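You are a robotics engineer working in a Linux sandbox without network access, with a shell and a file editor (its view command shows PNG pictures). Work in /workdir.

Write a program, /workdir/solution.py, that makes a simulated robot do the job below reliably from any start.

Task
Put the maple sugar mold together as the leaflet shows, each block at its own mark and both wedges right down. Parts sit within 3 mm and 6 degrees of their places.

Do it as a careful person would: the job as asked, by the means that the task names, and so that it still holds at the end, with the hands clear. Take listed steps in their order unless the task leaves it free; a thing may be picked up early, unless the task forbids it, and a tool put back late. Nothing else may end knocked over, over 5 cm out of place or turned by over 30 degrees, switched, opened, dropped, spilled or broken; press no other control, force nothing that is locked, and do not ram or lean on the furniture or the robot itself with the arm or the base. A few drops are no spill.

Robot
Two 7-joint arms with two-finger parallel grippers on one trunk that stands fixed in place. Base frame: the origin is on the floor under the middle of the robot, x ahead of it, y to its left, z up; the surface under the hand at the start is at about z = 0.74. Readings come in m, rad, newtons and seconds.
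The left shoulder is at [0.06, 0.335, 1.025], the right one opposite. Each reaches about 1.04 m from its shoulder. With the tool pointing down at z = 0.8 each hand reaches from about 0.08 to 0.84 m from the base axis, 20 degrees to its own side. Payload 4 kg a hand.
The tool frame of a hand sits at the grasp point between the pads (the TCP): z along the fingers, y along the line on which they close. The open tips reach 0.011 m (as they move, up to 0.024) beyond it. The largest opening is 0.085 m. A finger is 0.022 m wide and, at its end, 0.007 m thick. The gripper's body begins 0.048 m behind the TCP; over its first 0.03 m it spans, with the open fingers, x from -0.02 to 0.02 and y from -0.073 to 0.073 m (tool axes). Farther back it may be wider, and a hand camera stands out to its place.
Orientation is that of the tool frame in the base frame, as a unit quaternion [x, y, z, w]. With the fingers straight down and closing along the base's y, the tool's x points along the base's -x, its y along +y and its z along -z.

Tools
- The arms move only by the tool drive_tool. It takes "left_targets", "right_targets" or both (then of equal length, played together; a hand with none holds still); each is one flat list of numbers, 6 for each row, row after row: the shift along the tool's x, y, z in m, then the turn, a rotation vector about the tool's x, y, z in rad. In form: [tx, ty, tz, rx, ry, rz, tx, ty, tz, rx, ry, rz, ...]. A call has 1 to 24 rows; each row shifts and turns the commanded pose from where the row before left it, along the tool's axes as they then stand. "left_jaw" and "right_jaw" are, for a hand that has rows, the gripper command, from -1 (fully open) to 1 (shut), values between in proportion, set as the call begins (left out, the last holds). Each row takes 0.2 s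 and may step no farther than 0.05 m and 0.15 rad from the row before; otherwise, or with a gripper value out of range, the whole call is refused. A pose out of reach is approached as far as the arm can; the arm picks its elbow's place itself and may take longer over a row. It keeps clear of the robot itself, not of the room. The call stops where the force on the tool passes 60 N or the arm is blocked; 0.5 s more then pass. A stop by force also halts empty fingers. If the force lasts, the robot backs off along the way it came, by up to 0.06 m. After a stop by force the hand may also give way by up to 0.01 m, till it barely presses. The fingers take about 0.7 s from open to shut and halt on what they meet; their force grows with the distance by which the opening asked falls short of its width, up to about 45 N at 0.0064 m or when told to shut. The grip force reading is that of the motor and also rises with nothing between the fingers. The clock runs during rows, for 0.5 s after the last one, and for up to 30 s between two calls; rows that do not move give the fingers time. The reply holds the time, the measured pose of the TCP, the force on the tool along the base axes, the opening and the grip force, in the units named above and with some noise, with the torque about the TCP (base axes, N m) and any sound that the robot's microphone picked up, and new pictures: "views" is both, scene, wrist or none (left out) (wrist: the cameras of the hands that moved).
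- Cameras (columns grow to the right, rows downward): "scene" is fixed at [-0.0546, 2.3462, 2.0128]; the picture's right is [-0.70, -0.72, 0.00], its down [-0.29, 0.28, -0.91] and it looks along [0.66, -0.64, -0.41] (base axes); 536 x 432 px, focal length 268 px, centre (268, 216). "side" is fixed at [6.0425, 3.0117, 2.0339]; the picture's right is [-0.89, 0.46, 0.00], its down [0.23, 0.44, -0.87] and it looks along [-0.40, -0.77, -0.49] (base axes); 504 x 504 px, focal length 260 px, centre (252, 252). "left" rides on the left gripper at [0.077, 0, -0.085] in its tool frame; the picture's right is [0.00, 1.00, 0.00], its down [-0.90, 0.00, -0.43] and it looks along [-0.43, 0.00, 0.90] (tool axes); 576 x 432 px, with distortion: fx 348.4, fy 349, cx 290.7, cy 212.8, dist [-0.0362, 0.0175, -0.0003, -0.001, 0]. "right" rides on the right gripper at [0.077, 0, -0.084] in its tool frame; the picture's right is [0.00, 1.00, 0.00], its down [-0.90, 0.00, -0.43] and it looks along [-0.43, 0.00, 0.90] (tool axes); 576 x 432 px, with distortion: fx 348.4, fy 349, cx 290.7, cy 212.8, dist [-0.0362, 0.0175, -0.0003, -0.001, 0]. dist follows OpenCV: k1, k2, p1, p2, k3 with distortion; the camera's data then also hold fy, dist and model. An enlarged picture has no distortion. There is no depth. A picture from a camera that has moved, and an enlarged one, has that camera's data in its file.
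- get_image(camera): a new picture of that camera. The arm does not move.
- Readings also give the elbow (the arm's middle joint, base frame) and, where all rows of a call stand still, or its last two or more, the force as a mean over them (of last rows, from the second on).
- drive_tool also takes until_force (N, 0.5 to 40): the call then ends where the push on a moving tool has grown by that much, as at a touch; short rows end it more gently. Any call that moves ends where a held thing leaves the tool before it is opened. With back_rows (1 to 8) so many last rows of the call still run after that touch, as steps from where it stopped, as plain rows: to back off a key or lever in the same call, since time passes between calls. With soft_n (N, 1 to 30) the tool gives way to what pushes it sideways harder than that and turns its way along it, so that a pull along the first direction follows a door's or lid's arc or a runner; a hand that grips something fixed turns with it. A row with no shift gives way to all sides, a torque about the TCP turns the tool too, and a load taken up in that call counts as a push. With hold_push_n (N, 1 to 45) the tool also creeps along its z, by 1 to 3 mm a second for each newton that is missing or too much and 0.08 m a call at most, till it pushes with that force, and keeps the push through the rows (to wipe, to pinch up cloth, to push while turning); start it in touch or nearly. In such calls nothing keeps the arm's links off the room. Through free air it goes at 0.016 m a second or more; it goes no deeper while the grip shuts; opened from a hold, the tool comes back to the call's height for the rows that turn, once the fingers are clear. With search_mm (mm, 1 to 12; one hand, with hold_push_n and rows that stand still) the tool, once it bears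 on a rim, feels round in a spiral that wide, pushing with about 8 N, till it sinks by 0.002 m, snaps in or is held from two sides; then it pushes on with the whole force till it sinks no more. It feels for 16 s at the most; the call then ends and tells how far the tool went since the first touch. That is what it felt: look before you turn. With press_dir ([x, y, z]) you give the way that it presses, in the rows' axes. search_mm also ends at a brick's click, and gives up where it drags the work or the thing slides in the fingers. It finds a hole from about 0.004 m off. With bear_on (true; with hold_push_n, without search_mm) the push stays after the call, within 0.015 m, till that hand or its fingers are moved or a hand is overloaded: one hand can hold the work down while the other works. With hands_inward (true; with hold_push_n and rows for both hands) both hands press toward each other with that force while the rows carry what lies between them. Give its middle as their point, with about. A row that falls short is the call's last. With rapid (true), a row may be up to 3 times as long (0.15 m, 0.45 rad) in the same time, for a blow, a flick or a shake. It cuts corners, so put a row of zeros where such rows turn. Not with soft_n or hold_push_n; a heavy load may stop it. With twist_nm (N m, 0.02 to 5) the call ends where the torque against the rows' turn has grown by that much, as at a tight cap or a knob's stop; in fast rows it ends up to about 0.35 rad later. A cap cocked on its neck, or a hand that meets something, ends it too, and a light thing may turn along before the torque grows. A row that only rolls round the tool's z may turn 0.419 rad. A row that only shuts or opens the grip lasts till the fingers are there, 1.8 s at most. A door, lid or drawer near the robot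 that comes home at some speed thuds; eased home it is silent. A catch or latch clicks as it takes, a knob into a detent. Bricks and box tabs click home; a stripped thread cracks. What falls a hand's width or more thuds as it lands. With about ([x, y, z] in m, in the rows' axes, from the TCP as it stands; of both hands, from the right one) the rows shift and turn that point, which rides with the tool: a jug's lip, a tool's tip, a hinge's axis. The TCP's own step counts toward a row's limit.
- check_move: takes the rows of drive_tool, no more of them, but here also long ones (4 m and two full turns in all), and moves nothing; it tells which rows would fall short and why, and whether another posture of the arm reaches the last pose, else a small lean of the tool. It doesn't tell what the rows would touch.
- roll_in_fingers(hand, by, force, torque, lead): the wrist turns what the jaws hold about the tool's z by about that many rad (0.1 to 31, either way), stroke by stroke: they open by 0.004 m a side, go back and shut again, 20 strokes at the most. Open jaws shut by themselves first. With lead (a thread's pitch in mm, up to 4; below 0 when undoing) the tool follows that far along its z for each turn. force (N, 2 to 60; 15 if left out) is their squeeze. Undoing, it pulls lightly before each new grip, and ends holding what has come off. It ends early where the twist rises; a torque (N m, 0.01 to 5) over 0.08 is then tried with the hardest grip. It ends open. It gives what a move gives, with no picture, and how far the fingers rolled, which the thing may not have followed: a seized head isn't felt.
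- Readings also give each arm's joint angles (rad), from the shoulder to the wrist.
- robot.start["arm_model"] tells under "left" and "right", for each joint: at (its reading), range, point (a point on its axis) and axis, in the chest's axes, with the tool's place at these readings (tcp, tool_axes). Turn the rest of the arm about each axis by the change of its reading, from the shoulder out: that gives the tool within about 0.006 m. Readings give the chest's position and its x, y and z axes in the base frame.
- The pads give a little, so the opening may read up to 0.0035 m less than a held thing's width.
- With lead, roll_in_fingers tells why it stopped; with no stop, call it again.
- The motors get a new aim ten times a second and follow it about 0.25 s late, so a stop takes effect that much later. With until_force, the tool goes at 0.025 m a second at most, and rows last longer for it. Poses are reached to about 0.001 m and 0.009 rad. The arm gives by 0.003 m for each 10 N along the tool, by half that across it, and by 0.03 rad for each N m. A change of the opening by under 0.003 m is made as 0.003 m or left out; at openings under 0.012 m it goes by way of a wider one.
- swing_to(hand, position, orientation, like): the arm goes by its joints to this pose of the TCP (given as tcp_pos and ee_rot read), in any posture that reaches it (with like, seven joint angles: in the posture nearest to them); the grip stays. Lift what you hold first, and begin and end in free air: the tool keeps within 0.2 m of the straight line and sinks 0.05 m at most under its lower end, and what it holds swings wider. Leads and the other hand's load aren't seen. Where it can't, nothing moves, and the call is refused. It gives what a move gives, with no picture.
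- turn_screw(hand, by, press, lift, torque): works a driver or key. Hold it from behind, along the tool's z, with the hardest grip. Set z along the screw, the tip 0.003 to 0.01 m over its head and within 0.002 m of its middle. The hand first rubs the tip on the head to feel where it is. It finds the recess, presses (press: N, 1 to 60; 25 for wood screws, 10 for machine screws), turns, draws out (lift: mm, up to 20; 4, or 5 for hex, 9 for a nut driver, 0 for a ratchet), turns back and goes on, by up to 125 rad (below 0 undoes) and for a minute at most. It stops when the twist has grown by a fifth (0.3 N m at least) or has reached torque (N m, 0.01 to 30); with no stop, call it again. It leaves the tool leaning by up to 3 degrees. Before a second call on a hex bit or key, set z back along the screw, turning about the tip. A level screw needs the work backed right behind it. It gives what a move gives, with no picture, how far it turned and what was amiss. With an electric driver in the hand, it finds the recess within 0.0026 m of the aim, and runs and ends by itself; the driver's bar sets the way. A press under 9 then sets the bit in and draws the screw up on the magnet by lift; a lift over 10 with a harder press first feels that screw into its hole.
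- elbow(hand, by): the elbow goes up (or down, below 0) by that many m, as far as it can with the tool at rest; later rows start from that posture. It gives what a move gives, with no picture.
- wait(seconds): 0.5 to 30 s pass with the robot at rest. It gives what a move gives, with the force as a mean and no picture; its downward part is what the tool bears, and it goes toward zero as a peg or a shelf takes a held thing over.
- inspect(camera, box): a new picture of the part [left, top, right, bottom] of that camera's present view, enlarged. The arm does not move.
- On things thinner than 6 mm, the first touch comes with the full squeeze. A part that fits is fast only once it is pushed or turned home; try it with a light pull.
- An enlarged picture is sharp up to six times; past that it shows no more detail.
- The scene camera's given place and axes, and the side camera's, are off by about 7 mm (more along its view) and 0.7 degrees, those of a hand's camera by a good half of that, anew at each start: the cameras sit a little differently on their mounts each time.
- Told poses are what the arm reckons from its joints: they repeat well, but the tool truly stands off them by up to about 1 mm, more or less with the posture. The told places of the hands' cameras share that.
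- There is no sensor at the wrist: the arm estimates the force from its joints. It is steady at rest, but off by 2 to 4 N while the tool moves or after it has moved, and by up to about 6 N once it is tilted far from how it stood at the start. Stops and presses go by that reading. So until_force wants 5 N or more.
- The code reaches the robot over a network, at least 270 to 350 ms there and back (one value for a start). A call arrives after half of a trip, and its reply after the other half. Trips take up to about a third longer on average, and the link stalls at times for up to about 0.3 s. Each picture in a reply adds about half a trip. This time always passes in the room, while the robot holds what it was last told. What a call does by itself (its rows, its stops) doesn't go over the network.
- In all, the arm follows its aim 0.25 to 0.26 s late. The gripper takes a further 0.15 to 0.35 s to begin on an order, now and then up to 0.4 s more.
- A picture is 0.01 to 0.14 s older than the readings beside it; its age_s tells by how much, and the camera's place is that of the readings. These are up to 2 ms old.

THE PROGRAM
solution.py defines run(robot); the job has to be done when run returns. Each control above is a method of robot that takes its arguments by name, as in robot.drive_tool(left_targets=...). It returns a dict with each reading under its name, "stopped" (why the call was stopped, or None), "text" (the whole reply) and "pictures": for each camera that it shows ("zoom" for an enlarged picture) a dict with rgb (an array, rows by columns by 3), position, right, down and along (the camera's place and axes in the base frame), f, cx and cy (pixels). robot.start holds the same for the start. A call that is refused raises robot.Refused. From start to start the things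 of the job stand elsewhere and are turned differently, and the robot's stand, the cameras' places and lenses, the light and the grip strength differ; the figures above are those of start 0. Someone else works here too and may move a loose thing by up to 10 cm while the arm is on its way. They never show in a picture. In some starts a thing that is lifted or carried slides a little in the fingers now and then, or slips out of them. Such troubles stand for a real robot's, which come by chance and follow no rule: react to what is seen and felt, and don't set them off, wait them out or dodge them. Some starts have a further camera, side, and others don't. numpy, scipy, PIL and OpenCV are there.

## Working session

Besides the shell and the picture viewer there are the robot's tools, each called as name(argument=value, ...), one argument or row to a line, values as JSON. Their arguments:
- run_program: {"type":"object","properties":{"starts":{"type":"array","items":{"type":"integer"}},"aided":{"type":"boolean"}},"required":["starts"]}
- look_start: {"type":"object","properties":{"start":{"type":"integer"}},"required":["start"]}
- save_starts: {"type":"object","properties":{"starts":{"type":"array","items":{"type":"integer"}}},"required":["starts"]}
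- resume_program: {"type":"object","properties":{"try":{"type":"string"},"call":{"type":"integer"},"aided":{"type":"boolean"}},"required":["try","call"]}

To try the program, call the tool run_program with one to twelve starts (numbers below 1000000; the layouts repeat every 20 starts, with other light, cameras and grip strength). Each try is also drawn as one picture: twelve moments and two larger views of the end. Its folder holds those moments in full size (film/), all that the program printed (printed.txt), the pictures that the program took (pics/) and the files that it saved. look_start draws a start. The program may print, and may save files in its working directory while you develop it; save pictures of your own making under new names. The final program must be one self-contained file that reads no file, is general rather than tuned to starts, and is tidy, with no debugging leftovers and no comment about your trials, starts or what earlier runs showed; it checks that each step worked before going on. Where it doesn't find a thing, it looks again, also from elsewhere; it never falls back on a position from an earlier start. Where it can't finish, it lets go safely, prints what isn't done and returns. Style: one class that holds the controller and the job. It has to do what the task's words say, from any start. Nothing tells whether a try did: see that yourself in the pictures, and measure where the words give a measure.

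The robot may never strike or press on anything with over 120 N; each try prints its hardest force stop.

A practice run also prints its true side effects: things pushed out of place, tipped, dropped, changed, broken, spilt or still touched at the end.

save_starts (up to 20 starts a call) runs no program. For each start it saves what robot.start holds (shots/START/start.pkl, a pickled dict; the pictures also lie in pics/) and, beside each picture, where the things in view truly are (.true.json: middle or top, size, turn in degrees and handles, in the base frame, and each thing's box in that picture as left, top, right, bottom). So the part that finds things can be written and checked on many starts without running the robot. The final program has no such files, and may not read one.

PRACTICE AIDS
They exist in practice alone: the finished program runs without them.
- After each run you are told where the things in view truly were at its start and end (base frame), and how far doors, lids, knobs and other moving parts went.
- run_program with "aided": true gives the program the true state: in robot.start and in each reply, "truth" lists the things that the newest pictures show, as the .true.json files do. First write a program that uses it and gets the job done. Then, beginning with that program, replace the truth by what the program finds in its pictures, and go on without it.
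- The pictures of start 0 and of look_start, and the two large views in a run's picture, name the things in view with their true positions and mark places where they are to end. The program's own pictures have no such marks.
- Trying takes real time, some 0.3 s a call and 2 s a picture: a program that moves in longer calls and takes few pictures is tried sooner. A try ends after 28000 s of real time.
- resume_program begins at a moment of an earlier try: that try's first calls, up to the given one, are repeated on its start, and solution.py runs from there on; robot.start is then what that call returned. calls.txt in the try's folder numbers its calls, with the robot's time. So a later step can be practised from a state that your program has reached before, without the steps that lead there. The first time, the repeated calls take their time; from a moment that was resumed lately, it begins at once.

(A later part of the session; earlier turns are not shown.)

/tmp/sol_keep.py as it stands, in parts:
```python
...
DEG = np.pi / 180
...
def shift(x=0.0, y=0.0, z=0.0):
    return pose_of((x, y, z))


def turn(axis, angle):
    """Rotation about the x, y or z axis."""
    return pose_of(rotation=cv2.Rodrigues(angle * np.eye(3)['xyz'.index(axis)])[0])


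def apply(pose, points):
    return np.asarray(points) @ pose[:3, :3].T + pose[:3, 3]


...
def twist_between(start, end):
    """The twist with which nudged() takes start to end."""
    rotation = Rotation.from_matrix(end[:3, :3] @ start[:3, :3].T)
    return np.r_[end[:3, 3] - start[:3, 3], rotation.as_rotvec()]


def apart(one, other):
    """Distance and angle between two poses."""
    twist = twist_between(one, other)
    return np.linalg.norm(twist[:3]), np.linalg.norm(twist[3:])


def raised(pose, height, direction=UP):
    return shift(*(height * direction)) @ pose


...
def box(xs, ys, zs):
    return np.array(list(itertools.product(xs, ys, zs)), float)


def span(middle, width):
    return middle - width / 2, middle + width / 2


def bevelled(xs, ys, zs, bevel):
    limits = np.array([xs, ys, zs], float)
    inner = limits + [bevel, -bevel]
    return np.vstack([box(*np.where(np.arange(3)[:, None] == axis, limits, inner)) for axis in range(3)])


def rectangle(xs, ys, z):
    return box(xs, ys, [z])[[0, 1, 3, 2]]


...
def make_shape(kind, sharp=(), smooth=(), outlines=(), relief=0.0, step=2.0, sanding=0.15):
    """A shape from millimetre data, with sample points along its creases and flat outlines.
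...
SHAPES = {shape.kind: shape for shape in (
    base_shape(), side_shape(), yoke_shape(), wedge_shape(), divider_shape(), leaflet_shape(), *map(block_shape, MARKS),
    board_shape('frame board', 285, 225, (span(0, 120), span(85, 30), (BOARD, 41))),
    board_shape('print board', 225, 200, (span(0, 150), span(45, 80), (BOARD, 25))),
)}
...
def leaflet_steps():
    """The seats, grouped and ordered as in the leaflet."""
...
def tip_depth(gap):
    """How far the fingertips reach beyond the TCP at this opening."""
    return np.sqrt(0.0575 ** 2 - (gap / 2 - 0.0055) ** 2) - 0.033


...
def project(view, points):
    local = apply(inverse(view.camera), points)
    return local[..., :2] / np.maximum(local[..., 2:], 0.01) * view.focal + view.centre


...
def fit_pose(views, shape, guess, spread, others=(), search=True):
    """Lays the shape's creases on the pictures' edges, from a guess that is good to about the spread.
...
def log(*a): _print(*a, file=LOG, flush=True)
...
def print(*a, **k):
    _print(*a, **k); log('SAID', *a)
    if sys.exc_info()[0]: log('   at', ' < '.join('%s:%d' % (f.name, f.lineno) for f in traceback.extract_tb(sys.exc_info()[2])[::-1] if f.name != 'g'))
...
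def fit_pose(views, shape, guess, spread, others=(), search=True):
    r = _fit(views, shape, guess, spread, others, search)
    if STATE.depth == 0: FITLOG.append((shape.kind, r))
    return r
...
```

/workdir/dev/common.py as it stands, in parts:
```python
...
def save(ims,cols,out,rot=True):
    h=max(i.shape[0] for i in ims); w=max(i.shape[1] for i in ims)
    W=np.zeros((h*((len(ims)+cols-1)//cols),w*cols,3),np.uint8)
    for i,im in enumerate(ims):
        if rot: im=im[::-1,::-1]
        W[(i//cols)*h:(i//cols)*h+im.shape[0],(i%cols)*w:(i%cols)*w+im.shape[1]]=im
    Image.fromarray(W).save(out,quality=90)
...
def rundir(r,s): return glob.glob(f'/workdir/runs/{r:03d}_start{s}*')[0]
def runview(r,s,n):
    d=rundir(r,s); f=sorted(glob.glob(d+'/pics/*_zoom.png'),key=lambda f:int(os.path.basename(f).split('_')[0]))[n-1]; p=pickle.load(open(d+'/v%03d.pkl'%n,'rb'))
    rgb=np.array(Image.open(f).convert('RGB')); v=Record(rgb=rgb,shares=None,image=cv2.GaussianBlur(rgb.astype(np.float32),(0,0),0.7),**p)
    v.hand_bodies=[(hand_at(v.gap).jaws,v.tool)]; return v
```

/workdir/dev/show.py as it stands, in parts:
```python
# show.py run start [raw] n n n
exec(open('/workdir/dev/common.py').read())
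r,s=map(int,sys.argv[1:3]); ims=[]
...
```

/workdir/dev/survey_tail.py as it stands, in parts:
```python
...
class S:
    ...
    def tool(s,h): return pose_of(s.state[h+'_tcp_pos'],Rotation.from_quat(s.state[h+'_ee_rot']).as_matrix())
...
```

```bash
cd /workdir && cp solution.py dev/exp_servo.py && cp /tmp/sol_keep.py solution.py && python - <<'EOF'
import pickle,numpy as np
np.set_printoptions(precision=2,suppress=True,linewidth=200)
o=pickle.load(open('runs/016_start0/servo.pkl','rb'))
import collections
S=collections.defaultdict(list)
for i,(h,tag,aim,p,p2) in enumerate(o):
    e=(p2[:3,3]-aim[:3,3])*1e3
    if i:
        cmd=(aim[:3,3]-o[i-1][2][:3,3])*1e3; got=(p2[:3,3]-o[i-1][4][:3,3])*1e3
        S[h,tag].append(np.r_[e,got-cmd])
        if i<28 or 80<i<108: print(h[0],tag,'cmd',cmd,'got',got,'err',e,'creep',(p2[:3,3]-p[:3,3])*1e3)
for k,v in S.items(): v=np.array(v); print(k,'mean err',v[:,:3].mean(0),'sd',v[:,:3].std(0),'rms step err',np.sqrt((v[:,3:]**2).mean(0)))
EOF
```

```text
l down cmd [ 0.  0. -2.] got [ 0.3 -0.1 -2. ] err [ 0.5  0.3 -0.4] creep [0.1 0.  0.4]
l down cmd [ 0.  0. -2.] got [-0.2 -0.1 -2.2] err [ 0.3  0.2 -0.6] creep [0.1 0.  0.4]
l down cmd [ 0.  0. -2.] got [-0.1  0.1 -1.9] err [ 0.2  0.3 -0.5] creep [0.1 0.  0.4]
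l down cmd [ 0.  0. -2.] got [ 0.2  0.  -2.1] err [ 0.4  0.3 -0.6] creep [0.1 0.  0.4]
l down cmd [ 0.  0. -2.] got [-0.1 -0.2 -1.9] err [ 0.3  0.1 -0.5] creep [0.1 0.  0.4]
l down cmd [ 0.  0. -2.] got [ 0.   0.3 -1.9] err [ 0.3  0.4 -0.4] creep [ 0.1 -0.1  0.3]
l diag cmd [ 0.02  0.72 -1.  ] got [ 0.1  0.8 -1. ] err [ 0.38  0.48 -0.4 ] creep [-0.1  0.  -0.2]
l diag cmd [-0.57  0.72 -1.  ] got [-0.5  0.6 -0.9] err [ 0.45  0.36 -0.3 ] creep [ 0.  -0.1  0. ]
l diag cmd [-0.3  -0.12 -1.  ] got [-0.1  0.2 -1. ] err [ 0.65  0.68 -0.3 ] creep [0.  0.  0.1]
l diag cmd [ 0.52 -0.15 -1.  ] got [-0.1  0.  -0.9] err [ 0.03  0.83 -0.2 ] creep [0.  0.  0.1]
l diag cmd [ 0.08 -0.76 -1.  ] got [-0.1 -1.6 -1. ] err [-0.15 -0.01 -0.2 ] creep [0.  0.2 0.2]
l diag cmd [ 0.41  0.06 -1.  ] got [ 0.7  0.7 -1.2] err [ 0.14  0.62 -0.4 ] creep [-0.1 -0.2  0. ]
l lat cmd [-0.27  0.46  0.  ] got [0. 0. 0.] err [ 0.41  0.16 -0.4 ] creep [0. 0. 0.]
l lat cmd [-0.31 -0.07  0.  ] got [0. 0. 0.] err [ 0.73  0.24 -0.4 ] creep [0. 0. 0.]
l lat cmd [-0.59 -0.16  0.  ] got [-1.4  0.2  0.1] err [-0.08  0.59 -0.3 ] creep [0.  0.1 0. ]
l lat cmd [-0.47 -0.38  0.  ] got [-0.6 -0.8  0. ] err [-0.21  0.17 -0.3 ] creep [0.1 0.1 0.1]
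l lat cmd [ 0.4  -0.35  0.  ] got [ 0.8 -0.7 -0.1] err [ 0.19 -0.18 -0.4 ] creep [ 0.   0.  -0.2]
l updown cmd [-0.02  0.77  0.  ] got [0.  1.4 0.2] err [ 0.21  0.45 -0.2 ] creep [ 0.  -0.1  0.2]
l down4 cmd [ 0.  0. -4.] got [ 0.1  0.  -4. ] err [ 0.31  0.45 -0.2 ] creep [ 0.1 -0.1  0.4]
l updown cmd [0.74 0.36 0.  ] got [ 0.4  0.1 -0.3] err [-0.03  0.19 -0.5 ] creep [ 0.  -0.1  0.3]
l down4 cmd [ 0.  0. -4.] got [ 0.3 -0.1 -4. ] err [ 0.27  0.09 -0.5 ] creep [0.  0.  0.1]
l updown cmd [ 0.07 -0.36  0.  ] got [0.  0.  0.2] err [ 0.21  0.45 -0.3 ] creep [0.  0.  0.1]
l down4 cmd [ 0.  0. -4.] got [-0.1  0.1 -4.1] err [ 0.11  0.55 -0.4 ] creep [0.1 0.  0.4]
l updown cmd [-0.54  0.75  0.  ] got [-0.5  0.7  0.2] err [ 0.15  0.5  -0.2 ] creep [ 0.1 -0.1  0.4]
l down4 cmd [ 0.  0. -4.] got [ 0.1 -0.2 -4.2] err [ 0.25  0.3  -0.4 ] creep [0.  0.  0.5]
l up cmd [ 0.  0. 34.] got [-0.3  0.6 33.7] err [-0.05  0.9  -0.7 ] creep [0.2 0.  0.1]
l down cmd [ 0.  0. -2.] got [ 0.  -0.2 -1.8] err [-0.05  0.7  -0.5 ] creep [0.  0.  0.2]
r down cmd [ 0.  0. -2.] got [-0.1 -0.2 -2. ] err [-0.2  0.1  0.6] creep [0.  0.1 0.3]
r down cmd [ 0.  0. -2.] got [ 0.2  0.2 -2. ] err [0.  0.3 0.6] creep [0.  0.1 0.4]
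r down cmd [ 0.  0. -2.] got [ 0.  -0.1 -1.9] err [0.  0.2 0.7] creep [0.  0.1 0.4]
r down cmd [ 0.  0. -2.] got [ 0.  -0.2 -2.2] err [0.  0.  0.5] creep [0.1 0.1 0.4]
r down cmd [ 0.  0. -2.] got [-0.1 -0.1 -1.9] err [-0.1 -0.1  0.6] creep [0.1 0.  0.4]
r down cmd [ 0.  0. -2.] got [ 0.1  0.2 -2. ] err [0.  0.1 0.6] creep [0.  0.  0.3]
r diag cmd [ 0.31 -0.51 -1.  ] got [ 0.  -0.1 -1. ] err [-0.31  0.51  0.6 ] creep [0.  0.1 0. ]
r diag cmd [-0.17 -0.79 -1.  ] got [ 0.  -1.6 -1.1] err [-0.14 -0.3   0.5 ] creep [-0.1  0.1  0.1]
r diag cmd [-0.38 -0.13 -1.  ] got [ 0.   0.1 -1.1] err [ 0.24 -0.07  0.4 ] creep [0. 0. 0.]
r diag cmd [-0.63  0.21 -1.  ] got [-0.7  0.8 -0.9] err [0.17 0.52 0.5 ] creep [ 0.   0.1 -0.1]
r diag cmd [-0.19  0.36 -1.  ] got [-0.1  0.1 -0.9] err [0.26 0.26 0.6 ] creep [0.  0.  0.1]
r diag cmd [ 0.25 -0.11 -1.  ] got [-0.1 -0.1 -1.1] err [-0.08  0.27  0.5 ] creep [0.  0.1 0. ]
r lat cmd [0.59 0.21 0.  ] got [0. 0. 0.] err [-0.67  0.06  0.5 ] creep [0. 0. 0.]
r lat cmd [ 0.5  -0.25  0.  ] got [1.7 0.1 0.1] err [0.53 0.41 0.6 ] creep [ 0.  -0.1  0.1]
r lat cmd [ 0.07 -0.49  0.  ] got [-0.6 -0.8  0.2] err [-0.14  0.1   0.8 ] creep [-0.1  0.1 -0.1]
r lat cmd [ 0.79 -0.41  0.  ] got [ 0.4 -0.7  0. ] err [-0.53 -0.19  0.8 ] creep [0.  0.1 0. ]
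r lat cmd [-0.39 -0.68  0.  ] got [0. 0. 0.] err [-0.14  0.49  0.8 ] creep [0.  0.  0.1]
r updown cmd [-0.39  0.42  0.  ] got [-0.1  0.3  0.1] err [0.14 0.37 0.9 ] creep [-0.1  0.1  0. ]
r down4 cmd [ 0.  0. -4.] got [-0.3 -0.7 -4.5] err [-0.16 -0.33  0.4 ] creep [0.1 0.2 0.1]
r updown cmd [ 0.32 -0.59  0.  ] got [0.7 0.  0.2] err [0.23 0.26 0.6 ] creep [0.  0.1 0.1]
r down4 cmd [ 0.  0. -4.] got [ 0.2  0.3 -4.3] err [0.43 0.56 0.3 ] creep [0.1 0.  0.4]
r updown cmd [-0.2  -0.13  0.  ] got [-0.8 -0.3  0.8] err [-0.17  0.39  1.1 ] creep [0.  0.1 0. ]
r down4 cmd [ 0.  0. -4.] got [ 0.2  0.  -4.7] err [0.03 0.39 0.4 ] creep [0. 0. 0.]
r updown cmd [ 0.26 -0.07  0.  ] got [ 0.3 -0.1  0.1] err [0.06 0.36 0.5 ] creep [0.  0.1 0.4]
r down4 cmd [ 0.  0. -4.] got [ 0.2 -0.2 -4. ] err [0.26 0.16 0.5 ] creep [0.  0.  0.2]
r up cmd [ 0.  0. 34.] got [-0.2  0.  33.6] err [0.06 0.16 0.1 ] creep [-0.1 -0.4 -1. ]
r down cmd [ 0.  0. -2.] got [-0.1  0.  -1.8] err [-0.04  0.16  0.3 ] creep [0.1 0.1 0.4]
('left', 'down') mean err [ 0.11  0.45 -0.34] sd [0.19 0.24 0.18] rms step err [0.15 0.15 0.15]
('left', 'diag') mean err [ 0.24  0.61 -0.37] sd [0.26 0.3  0.12] rms step err [0.37 0.51 0.16]
('left', 'lat') mean err [-0.14  0.41 -0.34] sd [0.44 0.33 0.11] rms step err [0.42 0.37 0.1 ]
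('left', 'updown') mean err [ 0.1   0.63 -0.32] sd [0.2  0.28 0.15] rms step err [0.35 0.44 0.25]
('left', 'down4') mean err [ 0.05  0.51 -0.25] sd [0.3  0.29 0.15] rms step err [0.36 0.2  0.22]
('left', 'up') mean err [-0.28  0.81 -0.47] sd [0.18 0.35 0.26] rms step err [0.31 0.49 0.4 ]
('left', 'far') mean err [-0.1  0.7 -0.1] sd [0. 0. 0.] rms step err [0.4  0.48 0.5 ]
('right', 'far') mean err [-0.1   0.3   0.35] sd [0.   0.   0.25] rms step err [0.06 0.44 0.54]
('right', 'down') mean err [-0.11  0.24  0.44] sd [0.11 0.15 0.17] rms step err [0.13 0.16 0.2 ]
('right', 'diag') mean err [-0.04  0.2   0.4 ] sd [0.21 0.32 0.16] rms step err [0.29 0.47 0.16]
('right', 'lat') mean err [-0.02  0.08  0.56] sd [0.36 0.31 0.17] rms step err [0.54 0.44 0.1 ]
('right', 'updown') mean err [0.08 0.32 0.61] sd [0.18 0.17 0.23] rms step err [0.34 0.35 0.35]
('right', 'down4') mean err [0.13 0.32 0.42] sd [0.17 0.28 0.13] rms step err [0.17 0.28 0.32]
('right', 'up') mean err [-0.13  0.08  0.3 ] sd [0.14 0.19 0.14] rms step err [0.2  0.33 0.29]
```

```bash
cd /workdir && cat dev/common.py | head -70; cat dev/ed.py; cat dev/make.sh; cat dev/lg.sh
```

```text
import sys,json,glob,pickle,os
src=''.join(open(f).read() for f in sorted(glob.glob('/workdir/src/[a-e]*.py')))
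exec(src)
from PIL import Image
np.set_printoptions(precision=2,suppress=True,linewidth=170)
def view_from(p):
    cam=pose_of(p['position'],Rotation.from_matrix(np.array([p['right'],p['down'],p['along']]).T).as_matrix())
    rgb=p['rgb']; c=np.array([p['cx'],p['cy']])-0.5
    if 'dist' in p:
        K=np.array([[p['f'],0,c[0]],[0,p['fy'],c[1]],[0,0,1]]); K2=K.copy(); K2[1,1]=p['f']
        rgb=cv2.undistort(rgb,K,np.array(p['dist']),None,K2)
    return Record(rgb=rgb,image=cv2.GaussianBlur(rgb.astype(np.float32),(0,0),0.7),camera=cam,told=cam,shares=None,focal=p['f'],centre=c,hand_bodies=[])
def load_pkl(f): return view_from(pickle.load(open(f,'rb'))[0])
def load_png(f):
    p=json.load(open(f[:-4]+'.json')); p['rgb']=np.array(Image.open(f).convert('RGB')); return view_from(p)
def overlay(view,bodies,k=2):
    im=cv2.resize(view.rgb,None,fx=k,fy=k,interpolation=cv2.INTER_CUBIC)
    for sh,po in bodies:
        P=apply(po,sh.points); ok=unobstructed(view,apply(po,sh.probes),list(bodies)+list(view.hand_bodies))&(np.einsum('nki,ni->nk',sh.normals,sh.points-apply(inverse(po),view.camera[:3,3])).prod(1)<=0)
        for u in project(view,P[ok]):
            if np.abs(u).max()<5000: cv2.circle(im,tuple(np.rint(((u+.5)*k-.5)*16).astype(int).tolist()),12,(0,255,255),-1,cv2.LINE_AA,4)
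    return im
def save(ims,cols,out,rot=True):
    h=max(i.shape[0] for i in ims); w=max(i.shape[1] for i in ims)
    W=np.zeros((h*((len(ims)+cols-1)//cols),w*cols,3),np.uint8)
    for i,im in enumerate(ims):
        if rot: im=im[::-1,::-1]
        W[(i//cols)*h:(i//cols)*h+im.shape[0],(i%cols)*w:(i%cols)*w+im.shape[1]]=im
    Image.fromarray(W).save(out,quality=90)
def P(x,y,z,yaw): return shift(x,y,z)@turn('z',yaw*DEG)
def rectify(view,plane,xs,ys,res=0.2):
    X,Y=np.meshgrid(np.arange(xs[0],xs[1],res),np.arange(ys[1],ys[0],-res))
    u=project(view,apply(plane,np.stack([X,Y,0*X],-1)*MM)).astype(np.float32)
    return cv2.remap(view.rgb,u,None,cv2.INTER_CUBIC)
def gridded(view,plane,xs,ys,res=0.2,g=10):
    im=rectify(view,plane,xs,ys,res); ov=im.copy()
    for x in np.arange(np.ceil(xs[0]/g)*g,xs[1],g):
        u=int(round((x-xs[0])/res)); cv2.line(ov,(u,0),(u,im.shape[0]),(0,255,255),1); cv2.putText(im,'%d'%x,(u+2,12),0,0.4,(255,255,255),1); cv2.putText(ov,'%d'%x,(u+2,12),0,0.4,(255,255,255),1)
    for y in np.arange(np.ceil(ys[0]/g)*g,ys[1],g):
        v=int(round((ys[1]-y)/res)); cv2.line(ov,(0,v),(im.shape[1],v),(0,255,255),1); cv2.putText(im,'%d'%y,(2,v-2),0,0.4,(255,255,255),1); cv2.putText(ov,'%d'%y,(2,v-2),0,0.4,(255,255,255),1)
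    return cv2.addWeighted(im,.65,ov,.35,0)
from scipy.spatial import cKDTree
def dimfit(build,params,groups,iters=5,free=None,show=None,spread=[.004]*3+[.01]*3):
    """groups: list of [views, pose, others]"""
    names=free or list(params)
    for it in range(iters):
        sh=build(**params); D=[]
        for n in names:
            s2=build(**{**params,n:params[n]+0.01}); d,i=cKDTree(np.c_[s2.points,np.abs(s2.directions)*1e-3]).query(np.c_[sh.points,np.abs(sh.directions)*1e-3]); dd=(s2.points[i]-sh.points)/0.01; dd[d>5e-5]=0; D.append(dd)
        D=np.stack(D,2); K=len(names); N=K+6*len(groups)
        A=[];b=[];w=[]
        for g,G in enumerate(groups):
            r=fit_pose(G[0],sh,G[1],spread,G[2] if len(G)>2 else (),search=it==0); G[1]=r.pose
            if it==iters-1: print(' support %.2f'%r.support,end='')
            for v in G[0]:
                ch,st,sl=edge_profiles(v,sh,r.pose,G[2] if len(G)>2 else (),8,5000)
                off,wt=nearest_edges(st,np.zeros(len(ch)))
                row=np.zeros((len(ch),N)); row[:,:K]=np.einsum('ni,nik->nk',sl[:,:3]@r.pose[:3,:3],D[ch]); row[:,K+6*g:K+6*g+6]=sl
                A.append(row);b.append(off);w.append(wt)
        A=np.vstack(A);b=np.concatenate(b);w=np.concatenate(w);x=np.zeros(N)
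        pr=np.r_[np.ones(K)*0.5,np.tile(np.array(spread)**-2.,len(groups))]
        for wd in (3,2,1.5,1,1):
            t=w/(1+((b-A@x)/wd)**2)**2; H=(A.T*t)@A+np.diag(pr); x=np.linalg.solve(H,A.T@(t*b))
        for i,n in enumerate(names): params[n]+=x[i]
        for g,G in enumerate(groups): G[1]=nudged(G[1],x[K+6*g:K+6*g+6])
    sd=np.sqrt(np.diag(np.linalg.inv(H)))
    print('\n',', '.join('%s %.2f(%.2f)'%(n,params[n],sd[i]) for i,n in enumerate(names)))
    return build(**params)
def L(r,*ns): return [load_pkl(glob.glob(f'/workdir/runs/{r:03d}_*/{n}.pkl')[0]) for n in ns]
def dataset(s):
def edit(f,*pairs):
    p='/workdir/'+f; s=open(p).read()
    for a,b in zip(pairs[::2],pairs[1::2]):
        assert s.count(a)==1,(s.count(a),a)
        s=s.replace(a,b)
    open(p,'w').write(s)
def method(name,new,f='src/e_job.py',indent='    '):
    import re
    p='/workdir/'+f; s=open(p).read()
    a=s.index('\n'+indent+'def '+name+'(')+1
    m=re.compile(r'\n\n+(?='+indent+r'[^ \n])|\n\n+(?=[^ \n])').search(s,a)
    b=m.start() if m else len(s.rstrip('\n'))
    s=s[:a]+new.strip('\n')+s[b:] if new.strip() else s[:a].rstrip('\n')+s[b:]
    open(p,'w').write(s)
def function(f,name,new): method(name,new,f,'')
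#!/bin/sh
# make.sh [final | run start call]
cd /workdir; cat src/[a-e]_*.py > solution.py
if [ "$1" != final ]; then
  cat dev/debug_tail.py >> solution.py
  if [ -n "$3" ]; then echo "RESUME = '/workdir/runs/$(printf %03d $1)_start$2/state$3.pkl'" >> solution.py; else echo "RESUME = None" >> solution.py; fi
fi
python -m py_compile solution.py && wc -l solution.py
#!/bin/sh
f=$(ls -d /workdir/runs/$(printf %03d $1)_start$2)/log.txt
sed -e 's/stopped in row \([0-9]*\) ([a-z]* hand): the force on the tool changed by as much.*/TOUCH\1/' -e 's/; the commanded pose.*//' -e 's/stopped in row [0-9]* ([a-z]* hand)://' -e 's/ gap / g/' -e 's/  */ /g' -e 's/\[ /[/g' $f | cut -c1-230
```

```bash
cd /workdir && sed -n 70,140p dev/common.py | cut -c1-220; grep -n "see wedge" /tmp/l2.txt | wc -l; ls runs/014_start8 runs/014_start9 | head; grep -c wedge runs/01[2-4]*/log.txt
```

```text
def dataset(s):
    f=f'/workdir/runs/007_start{s}/views.pkl' if s else '/workdir/runs/006_start0/views.pkl'
    V=pickle.load(open(f,'rb'))[:11]; out=[]; truth=[]
    for p in V:
        v=view_from(p); v.hand=p['hand']; v.tool=p['tool']; v.gap=p['gap']; out.append(v)
        for t in p.get('truth') or []:
            if not any(t['name']==u['name'] and np.abs(np.subtract(t['centre'],u['centre'])).max()<.004 for u in truth): truth.append(t)
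    return out,truth
NAMES={'mold base':'base','tree block':'tree','heart block':'heart','star block':'star','divider':'divider','mold side':'side','yoke':'yoke','wedge':'wedge','mold frame board':'frame board','mold print board':'print boar
def truth_pose(t):
    sh=SHAPES[NAMES[t['name']]]
    return P(*t['centre'],t['yaw'])@shift(*(-(sh.low+sh.high)/2))
STARTS=[0,2,4,6,7,10,14,16,17]
def reference():
    R=pickle.load(open('/workdir/dev/ref.pkl','rb'))
    H=make_shape("hand",smooth=hand_solids(.085)[:7],step=50)
    for V,_ in R.values():
        for v in V: v.image=cv2.GaussianBlur(v.rgb.astype(np.float32),(0,0),0.7); v.hand_bodies=[(H,v.tool)]; v.shares=None
    return R
def layout(s):
    T=[]
    for f in sorted(glob.glob(f'/workdir/shots/{s}/pics/*.true.json')):
        d=json.load(open(f)); d=d if isinstance(d,list) else d.get('things',d)
        for t in d:
            if 'centre' in t and not any(t['name']==u['name'] and np.abs(np.subtract(t['centre'],u['centre'])).max()<.004 for u in T): T.append(t)
    return T
def plan_image(bodies,label='',k=420):
    im=np.full((int(k*.95),int(k*1.3),3),255,np.uint8)
    uv=lambda p:np.c_[(0.65-p[:,1])*k,(1.1-p[:,0])*k].astype(np.int32)
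    col={'base':(230,180,100),'side':(190,80,50),'yoke':(70,40,20),'wedge':(255,0,255),'divider':(200,140,0),'leaflet':(200,200,200),'tree':(0,160,0),'heart':(255,0,0),'star':(220,220,0)}
    for n,p in sorted(bodies,key=lambda b:'board' not in b[0]):
        for i,so in enumerate(SHAPES[n].solids):
            h=cv2.convexHull(uv(apply(p,so))); cv2.fillConvexPoly(im,h,col.get(n,(150,180,220)))
            if n=='base' or 'board' in n: cv2.polylines(im,[h],True,(0,0,0))
    for g in (1,-1): cv2.circle(im,tuple(uv(np.array([[.06,.335*g]]))[0].tolist()),int(.70*k),(0,0,255))
    cv2.putText(im,label,(5,20),0,.7,(0,0,0),2); return im
def rundir(r,s): return glob.glob(f'/workdir/runs/{r:03d}_start{s}*')[0]
def runview(r,s,n):
    d=rundir(r,s); f=sorted(glob.glob(d+'/pics/*_zoom.png'),key=lambda f:int(os.path.basename(f).split('_')[0]))[n-1]; p=pickle.load(open(d+'/v%03d.pkl'%n,'rb'))
    rgb=np.array(Image.open(f).convert('RGB')); v=Record(rgb=rgb,shares=None,image=cv2.GaussianBlur(rgb.astype(np.float32),(0,0),0.7),**p)
    v.hand_bodies=[(hand_at(v.gap).jaws,v.tool)]; return v
59
runs/014_start8:
calls.txt
film
film.png
log.txt
pics
printed.txt
solution.py
state109.pkl
state47.pkl
runs/013_start3/log.txt:2
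runs/013_start8/log.txt:2
runs/014_start8/log.txt:2
runs/014_start9/log.txt:2
```

```bash
cd /workdir && cat > dev/wedge1.py <<'EOF'
exec(open('/workdir/dev/common.py').read())
stem = np.vstack([box(span(0, 10), span(0, 7.9), (12.5, 40)), box(span(0, 10), span(0, 2), [0])])
head = bevelled(span(0, 22), span(0, 14), (40, 58), 1.3)
V={'old':SHAPES['wedge'],
 'lines':make_shape('wedge',smooth=[stem,head],step=1,outlines=[box(span(0,19),[y],[57.35]) for y in (-6.35,6.35)]),
 'rect':make_shape('wedge',smooth=[stem,head],step=1,outlines=[rectangle(span(0,20.7),span(0,12.7),57.35)]),
 }
for s,ref,ns in ((2,107,(107,108,109,110)),(2,118,(118,119,120,121,122)),(9,114,(114,115,116))):
    v0=runview(15,s,ref); w=min((b for b in v0.bodies if b[0]=='wedge'),key=lambda b:apart(b[1],v0.tool)[0]); grip=inverse(v0.tool)@w[1]
    pads=shift(z=tip_depth(.022)-.007)
    for n in ns:
        v=runview(15,s,n); me=min((b for b in v.bodies if b[0]=='wedge'),key=lambda b:apart(b[1],v.tool)[0]); oth=[(SHAPES[b[0]],b[1]) for b in v.bodies if b is not me]
        for name,sh in V.items():
            k=fit_pose([v],sh,v.tool@grip,[.0015]*3+[.02]*3,oth)
            out=[]
            for a in (-15,-7,0,7,15):
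                f=fit_pose([v],sh,v.tool@pads@turn('y',a*DEG)@inverse(pads)@grip,[.003]*3+[.04]*3,oth)
                out.append('%.2f@%5.1f'%(f.support,twist_between(grip,inverse(v.tool)@f.pose)[4]/DEG))
            print(s,n,'%-5s'%name,'%.2f'%k.support,k.count,twist_between(grip,inverse(v.tool)@k.pose)*([1e3]*3+[1/DEG]*3),*out)
EOF
python dev/wedge1.py
```

```text
2 107 old   0.87 163 [-0.23  0.03  0.43 -0.04  0.13  0.  ] 0.77@-10.1 0.85@ -0.1 0.86@  0.2 0.85@  9.6 0.85@ 10.0
2 107 lines 0.86 238 [ 0.03  0.03 -0.33 -0.09 -0.28 -0.29] 0.68@ -7.9 0.86@ -0.8 0.86@ -0.3 0.75@  9.4 0.74@  9.9
2 107 rect  0.82 233 [-0.02 -0.12 -0.12  0.47 -0.16 -0.14] 0.60@-10.9 0.80@ -1.2 0.81@ -0.2 0.80@  9.2 0.79@ 10.0
2 108 old   0.65 161 [-0.06 -0.13  0.41 -0.06  0.24 -0.2 ] 0.65@-11.1 0.61@ -3.5 0.67@ -1.4 0.64@  4.7 0.69@ 16.2
2 108 lines 0.62 240 [-0.24 -0.22  0.86  0.05  0.57  0.1 ] 0.51@-13.7 0.63@ -5.3 0.77@  5.4 0.73@  5.7 0.70@  8.6
2 108 rect  0.62 233 [-0.18 -0.52  0.69  0.79  0.39 -0.12] 0.47@-15.1 0.60@ -4.3 0.70@  5.5 0.70@  5.8 0.63@ 15.4
2 109 old   0.86 164 [-0.59 -0.2   1.35  0.29 -0.05  0.54] 0.78@-10.7 0.87@ -0.3 0.87@  0.1 0.83@  3.3 0.66@ 16.3
2 109 lines 0.81 237 [ 1.82 -0.17  0.53  0.39  2.96 -0.54] 0.68@ -9.4 0.69@ -0.4 0.82@  3.3 0.77@  7.1 0.58@ 10.9
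2 109 rect  0.77 234 [ 1.6  -0.2   0.79  0.49  2.79 -0.53] 0.66@-11.8 0.76@ -4.2 0.76@  0.3 0.77@  4.4 0.61@ 15.8
2 110 old   0.61 111 [-0.16  1.3  -0.39 -1.19  0.16  0.19] 0.62@-13.6 0.69@ -6.4 0.66@ -0.0 0.63@  7.9 0.62@ 16.5
2 110 lines 0.73 193 [ 0.12 -0.6  -0.36  1.09  0.59 -0.05] 0.52@ -9.8 0.66@ -3.2 0.70@  1.6 0.66@  4.4 0.52@ 13.6
2 110 rect  0.69 184 [-0.21 -0.61  0.12  1.07  0.64  0.14] 0.51@-13.9 0.62@ -3.0 0.71@  1.4 0.65@  3.8 0.64@ 16.3
2 118 old   0.87 161 [-0.05  0.03  0.14 -0.05  0.07 -0.01] 0.84@-10.4 0.88@ -4.4 0.87@  0.1 0.81@ 11.2 0.83@ 11.5
2 118 lines 0.83 237 [-0.08  0.03  0.32 -0.02  0.33 -0.16] 0.84@ -9.2 0.84@ -2.2 0.84@ -1.7 0.76@  3.0 0.68@ 11.4
2 118 rect  0.82 229 [-0.26 -0.19  0.65  0.59  0.46 -0.19] 0.81@ -9.0 0.85@ -2.1 0.82@  0.7 0.73@  6.0 0.77@ 11.4
2 119 old   0.75 161 [-0.16 -0.04 -1.11  0.11 -1.16  0.25] 0.71@ -9.7 0.76@ -1.7 0.76@ -1.5 0.59@  6.5 0.65@ 16.4
2 119 lines 0.75 233 [ 1.11 -0.18 -0.32  0.37  1.19  0.28] 0.68@ -8.8 0.71@ -1.5 0.75@  2.3 0.67@  3.5 0.69@  5.3
2 119 rect  0.72 229 [ 0.66 -0.08 -0.8   0.15  0.12  0.37] 0.66@ -9.0 0.71@ -1.6 0.74@  1.4 0.65@  6.6 0.58@ 15.6
2 120 old   0.73 161 [-0.43  0.05 -0.74 -0.06 -1.11  0.2 ] 0.62@-12.7 0.73@ -4.8 0.73@ -1.4 0.66@  6.6 0.64@ 15.1
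2 120 lines 0.74 237 [ 0.62  0.14  0.01 -0.27  0.95 -0.01] 0.64@ -8.7 0.71@ -1.1 0.73@  1.6 0.74@  3.2 0.56@ 13.5
2 120 rect  0.70 225 [ 0.11  0.06 -0.43 -0.05 -0.14  0.15] 0.62@ -9.3 0.69@ -1.5 0.69@ -1.1 0.66@  4.1 0.58@ 15.0
2 121 old   0.67 159 [-0.23  0.03 -0.73 -0.18 -0.62  0.11] 0.66@-10.9 0.72@ -5.6 0.74@ -3.2 0.58@  8.0 0.62@ 15.0
2 121 lines 0.73 236 [-0.24  0.07 -1.02 -0.23 -0.94 -0.05] 0.73@ -9.4 0.79@ -7.3 0.73@ -1.5 0.64@  3.2 0.54@ 15.5
2 121 rect  0.70 229 [-0.04 -0.01 -0.88 -0.03 -0.58 -0.  ] 0.69@ -9.3 0.72@ -3.2 0.72@ -2.4 0.60@  4.9 0.56@ 14.7
2 122 old   0.73 161 [-0.81 -0.08 -0.26  0.23 -0.94  0.06] 0.64@-13.2 0.75@ -3.5 0.76@ -3.4 0.61@  6.0 0.64@ 15.9
2 122 lines 0.78 237 [-0.7  -0.07 -0.47  0.21 -1.01 -0.09] 0.72@ -9.2 0.75@ -2.9 0.77@ -1.1 0.69@  1.6 0.53@ 11.9
2 122 rect  0.74 216 [-0.78  0.09 -0.33 -0.35 -0.98 -0.11] 0.66@ -9.3 0.70@ -6.3 0.74@ -1.2 0.62@  4.5 0.60@ 15.4
9 114 old   0.92 157 [-0.15  0.11  0.23 -0.32  0.01 -0.06] 0.80@ -9.6 0.92@ -2.6 0.92@  0.0 0.92@ 11.6 0.86@ 12.0
9 114 lines 0.86 231 [-0.23  0.09  0.78 -0.27  0.64  0.15] 0.78@ -9.0 0.79@ -2.3 0.88@  2.9 0.89@  3.8 0.78@ 11.7
9 114 rect  0.83 225 [ 0.15 -0.05 -0.41  0.24 -0.16 -0.14] 0.75@ -8.7 0.83@ -2.7 0.85@ -0.3 0.84@  6.4 0.78@ 11.7
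9 115 old   0.71 159 [ 0.48 -0.1  -0.38 -0.08  0.24 -0.11] 0.68@-12.0 0.81@ -4.0 0.80@ -3.7 0.75@  4.5 0.82@ 16.4
9 115 lines 0.70 235 [ 0.7  -0.1  -0.44 -0.05  0.54 -0.19] 0.57@-10.1 0.80@ -4.6 0.82@ -4.4 0.67@  4.4 0.70@ 16.1
9 115 rect  0.68 213 [ 0.63  0.09 -0.31 -0.66  0.54 -0.33] 0.52@-10.6 0.79@ -4.5 0.67@  0.9 0.71@  4.5 0.73@ 16.1
9 116 old   0.86 158 [-0.34 -0.24 -0.7   0.18 -0.99  0.23] 0.71@-10.1 0.86@ -1.4 0.90@ -1.3 0.85@  5.2 0.70@ 16.5
9 116 lines 0.79 234 [-0.17 -0.18 -0.59  0.02 -0.58 -0.02] 0.59@-11.1 0.79@ -5.4 0.79@ -0.9 0.74@  5.1 0.64@ 15.9
9 116 rect  0.76 227 [-0.39 -0.22 -0.33  0.13 -0.65  0.01] 0.57@ -9.4 0.78@ -1.4 0.77@ -0.9 0.80@  5.2 0.68@ 16.0
```

```bash
cd /workdir && python - <<'EOF'
import glob,re,numpy as np
for f in sorted(glob.glob('runs/01[0-5]*/log.txt')):
    L=open(f).read().split('\n')
    for i,l in enumerate(L):
        m=re.match(r'\s+see (\w+) ([\d.]+) (\d+) n(\d+) \[(.*)\]',l)
        if m and m[1] not in('base','wedge') and m[4] in('1','11','101') :
            t=np.array(m[5].split(),float)
            prev=[x for x in L[max(0,i-3):i] if 'drive' in x]
            if (np.linalg.norm(t[:3])>3 or np.linalg.norm(t[3:])>3) and prev and 'uf' not in prev[-1] and 'SEARCH' not in prev[-1]:
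                print(f[5:15],L[i-1].strip(),m[1],m[2],m[4],t,re.sub(r'err.*gap','gap',prev[-1].strip())[:40])
EOF
grep -h "slipped" runs/01[0-5]*/log.txt | sort | uniq -c
```

```text
015_start2 pic 17 right star 0.86 1 [ 0.31 -0.15 -5.67  0.04  0.99  0.19] drive t133 r 14 gap 53.7 q7 -0.7
015_start2 pic 53 left side 0.90 11 [-3.800e-01 -5.000e-02 -1.265e+01  5.200e-01  1.000e-02 -1.100e-01] drive t368 l 2 gap 18.4 q7 -1.3
015_start9 pic 107 right yoke 0.89 1 [ 0.6   2.49 -2.46  3.15 -0.89 -0.11] drive t758 r 20 gap 22.0 q7 0.3
      2     raise RuntimeError(f'the {thing.kind} slipped out of the {hand} hand')
      1 RuntimeError: the heart slipped out of the left hand
      1 RuntimeError: the yoke slipped out of the left hand
      1 SAID CRASH RuntimeError('the heart slipped out of the left hand')
      1 SAID CRASH RuntimeError('the yoke slipped out of the left hand')
      1 SAID Setback: the heart slipped out of the left hand.
      1 SAID Setback: the star slipped out of the right hand.
      1 SAID Setback: the wedge slipped out of the left hand.
      1 SAID Setback: the wedge slipped out of the right hand.
      2 SAID Setback: the yoke slipped out of the left hand.
```

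```bash
cd /workdir && ls -t pics | head -40 | tr '\n' ' '; ls pics | grep -i -E "leaf|sheet" 
```

```text
t.jpg t.png a.jpg b.jpg a.png mont1.jpg mont0.jpg 
```

```bash
cd /workdir && cat > /tmp/lf.py <<'EOF'
exec(open('/workdir/dev/common.py').read())
best=[]
for r,s in ((15,2),(15,9),(14,8),(13,3)):
    for n in range(11,200):
        try: p=pickle.load(open(rundir(r,s)+'/v%03d.pkl'%n,'rb'))
        except: break
        lf=[b[1] for b in p['bodies'] if b[0]=='leaflet']
        if not lf: continue
        v=Record(**p); c=apply(lf[0],SHAPES['leaflet'].corners); u=project(v,c)
        inside=((u>0)&(u<[576,432])).all(1).mean(); best.append((inside,-np.linalg.norm(v.camera[:3,3]-lf[0][:3,3]),r,s,n))
best.sort(reverse=True); print(best[:5])
EOF
python /tmp/lf.py; ls runs/00[1-5]*/ | head -60 | tr '\n' ' '
```

```text
[(np.float64(0.5), np.float64(-0.6455086526370986), 15, 9, 169), (np.float64(0.5), np.float64(-0.6477574858362991), 15, 9, 192), (np.float64(0.5), np.float64(-0.6550973499911139), 15, 9, 164), (np.float64(0.5), np.float64(-0.6617457795112566), 15, 9, 197), (np.float64(0.5), np.float64(-0.6693798585255004), 15, 2, 134)]
runs/002_start0/: calls.txt film film.png pics printed.txt solution.py  runs/003_start0/: calls.txt f0.pkl f0.png f1.pkl f1.png f2.pkl f2.png f3.pkl f3.png f4.pkl f4.png film film.png l0.pkl l0.png p0.pkl p0.png p1.pkl p1.png p2.pkl p2.png p3.pkl p3.png p4.pkl p4.png p5.pkl p5.png p6.pkl p6.png p7.pkl p7.png pics printed.txt solution.py  runs/004_start0/: b0.pkl b0.png b1.pkl b1.png b1a.pkl b1a.png b1b.pkl b1b.png b2.pkl b2.png b3.pkl b3.png calls.txt d0.pkl d0.png 
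```

```bash
cd /workdir && python -c "
from PIL import Image
im=Image.open('runs/003_start0/l0.png').convert('RGB'); print(im.size); im=im.rotate(180).resize((1400,int(1400*im.size[1]/im.size[0]))); im.save('pics/t.jpg',quality=90)"
```

```text
(576, 435)
```

View /workdir/pics/t.jpg

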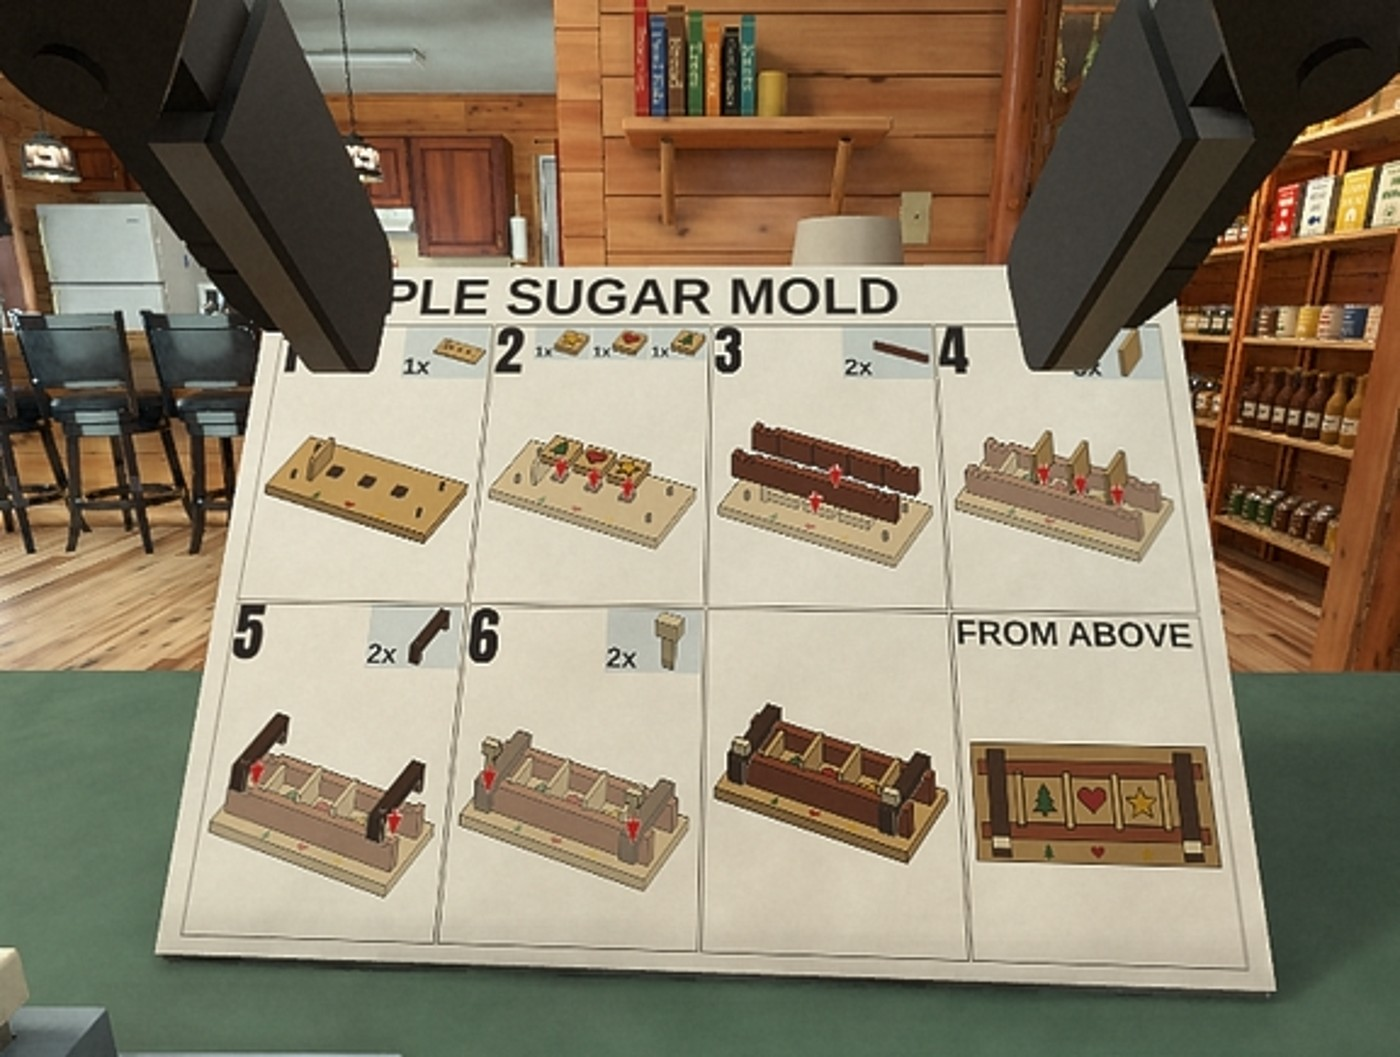

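```bash
cd /workdir && cat > dev/seat1.py <<'EOF'
exec(open('/workdir/dev/common.py').read())
import re
seats={s.name:s for s in itertools.chain(*leaflet_steps())}
for r,s in ((15,2),(15,9),(14,8)):
    L=open(rundir(r,s)+'/log.txt').read().split('\n'); n=0; stock=False
    for i,l in enumerate(L):
        if l.startswith('  pic'): n=int(l.split()[1])
        if l.startswith('SEATED') and 'see base' in L[i-1]:
            name=l[7:l.index('[')].strip(); v=runview(r,s,n); seat=seats[name]
            base=next(b[1] for b in v.bodies if b[0]=='base'); me=next(b for b in v.bodies if b[2]==name)
            oth=[(SHAPES[b[0]],b[1]) for b in v.bodies if b is not me]; sh=SHAPES[seat.kind]; out=[]
            for dz in (0,.003,.006):
                goal=raised(base@seat.pose,-dz)
                f=fit_pose([v],sh,goal,[.0006,.0006,.0002,.002,.002,.005],oth)
                o=(apply(f.pose,sh.corners)-apply(goal,sh.corners))@base[:3,:3]*1e3
                out.append('%.2f %4d'%(f.support,f.count)+' x%5.1f y%5.1f z%5.1f'%tuple(o.mean(0)))
            g=fit_pose([v],sh,base@seat.pose,[.0007,.0007,.003,.01,.01,.01],oth); o=(apply(g.pose,sh.corners)-apply(base@seat.pose,sh.corners))@base[:3,:3]*1e3
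            print(s,'%-12s'%name[:12],' | '.join(out),'| free %.2f z %.1f %.1f'%(g.support,o[:,2].min(),o[:,2].max()))
EOF
python dev/seat1.py
```

```text
2 star block   0.87  248 x -0.3 y -0.3 z -0.2 | 0.86  244 x  0.8 y -0.4 z  0.2 | 0.58  240 x  1.7 y -0.8 z  0.2 | free 0.91 z -1.5 -1.2
2 tree block   0.76  173 x -0.7 y -0.2 z -0.1 | 0.85  173 x  0.8 y -0.0 z  0.1 | 0.71  174 x  2.2 y -0.3 z  0.2 | free 0.86 z -2.4 -2.1
2 heart block  0.90  232 x -0.3 y  0.2 z -0.1 | 0.87  228 x  1.0 y  0.0 z  0.2 | 0.53  224 x  2.1 y  0.6 z  0.1 | free 0.96 z -1.5 -1.1
2 marked-edge  0.88  336 x -0.1 y -0.1 z -0.0 | 0.72  332 x  0.5 y -0.2 z  0.1 | 0.64  338 x -0.3 y -0.1 z  0.0 | free 0.89 z -0.6 -0.1
2 plain-edge s 0.84  334 x  0.4 y -0.4 z -0.0 | 0.72  327 x  0.6 y -0.7 z  0.0 | 0.70  332 x  0.1 y -0.8 z  0.0 | free 0.86 z -0.7 -0.3
2 divider afte 0.96  120 x  0.6 y -0.9 z -0.1 | 0.98  122 x  0.6 y -0.1 z  0.0 | 0.94  120 x  0.7 y  0.5 z  0.0 | free 0.99 z -2.1 -1.8
2 divider afte 0.89  121 x  0.7 y  0.2 z -0.0 | 0.94  121 x  0.7 y -0.6 z  0.0 | 0.91  119 x  0.7 y -1.2 z  0.1 | free 0.95 z -2.0 -1.8
2 divider afte 0.87  121 x  0.4 y  0.2 z -0.0 | 0.92  121 x  0.4 y -0.7 z  0.0 | 0.90  120 x  0.4 y -1.2 z  0.0 | free 0.93 z -2.0 -1.9
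2 tree-end yok 0.87  195 x  0.0 y  1.2 z -0.1 | 0.87  197 x  0.0 y -0.3 z  0.1 | 0.78  199 x  0.2 y -1.5 z  0.1 | free 0.89 z -1.8 -1.6
2 star-end yok 0.50  301 x -2.4 y -0.3 z  0.0 | 0.38  301 x  0.7 y  0.5 z  0.0 | 0.34  301 x  0.9 y  0.8 z  0.0 | free 0.66 z -5.3 -4.0
9 tree block   0.81  176 x -0.2 y -0.9 z -0.1 | 0.84  176 x  1.3 y -0.8 z  0.2 | 0.58  176 x  2.6 y -0.8 z  0.2 | free 0.87 z -1.6 -1.2
9 star block   0.64  248 x  0.6 y -0.4 z -0.1 | 0.79  244 x  0.4 y -2.4 z  0.2 | 0.32  240 x  0.3 y  0.3 z -0.0 | free 0.78 z -1.9 -1.4
9 heart block  0.92  232 x  0.1 y  0.0 z -0.1 | 0.84  228 x  1.1 y -0.0 z  0.2 | 0.50  224 x  2.0 y  0.5 z  0.1 | free 0.96 z -1.2 -0.9
9 plain-edge s 0.85  324 x -0.0 y -0.4 z -0.0 | 0.66  325 x  0.5 y -0.4 z  0.0 | 0.63  326 x -0.1 y -0.3 z  0.0 | free 0.86 z 0.0 0.5
9 marked-edge  0.88  325 x  0.1 y -0.4 z  0.0 | 0.66  326 x  0.4 y -0.4 z  0.1 | 0.61  327 x -0.1 y -0.1 z  0.0 | free 0.89 z 0.2 0.8
9 divider afte 0.98  126 x -0.3 y -0.3 z -0.0 | 0.94  125 x -0.3 y  0.4 z  0.0 | 0.90  117 x -0.4 y  1.0 z  0.1 | free 0.99 z -0.2 0.0
9 divider afte 0.97  120 x -0.2 y -0.2 z  0.0 | 0.92  120 x -0.3 y  0.4 z  0.0 | 0.89  118 x -0.3 y  1.0 z  0.1 | free 0.97 z -0.0 0.3
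9 divider afte 0.98  130 x -0.1 y -0.1 z  0.0 | 0.93  130 x -0.1 y  0.5 z  0.0 | 0.85  127 x -0.1 y  0.2 z  0.0 | free 0.98 z 0.1 0.2
9 tree-end yok 0.89  211 x  0.6 y -1.0 z -0.1 | 0.82  213 x  0.7 y -0.6 z  0.1 | 0.65  213 x  0.8 y -0.2 z  0.1 | free 0.92 z -1.2 -1.0
9 star-end yok 0.91  300 x  0.2 y -0.3 z -0.1 | 0.84  300 x  0.1 y  0.7 z  0.1 | 0.71  300 x  0.1 y  1.5 z  0.1 | free 0.92 z -0.9 -0.6
```

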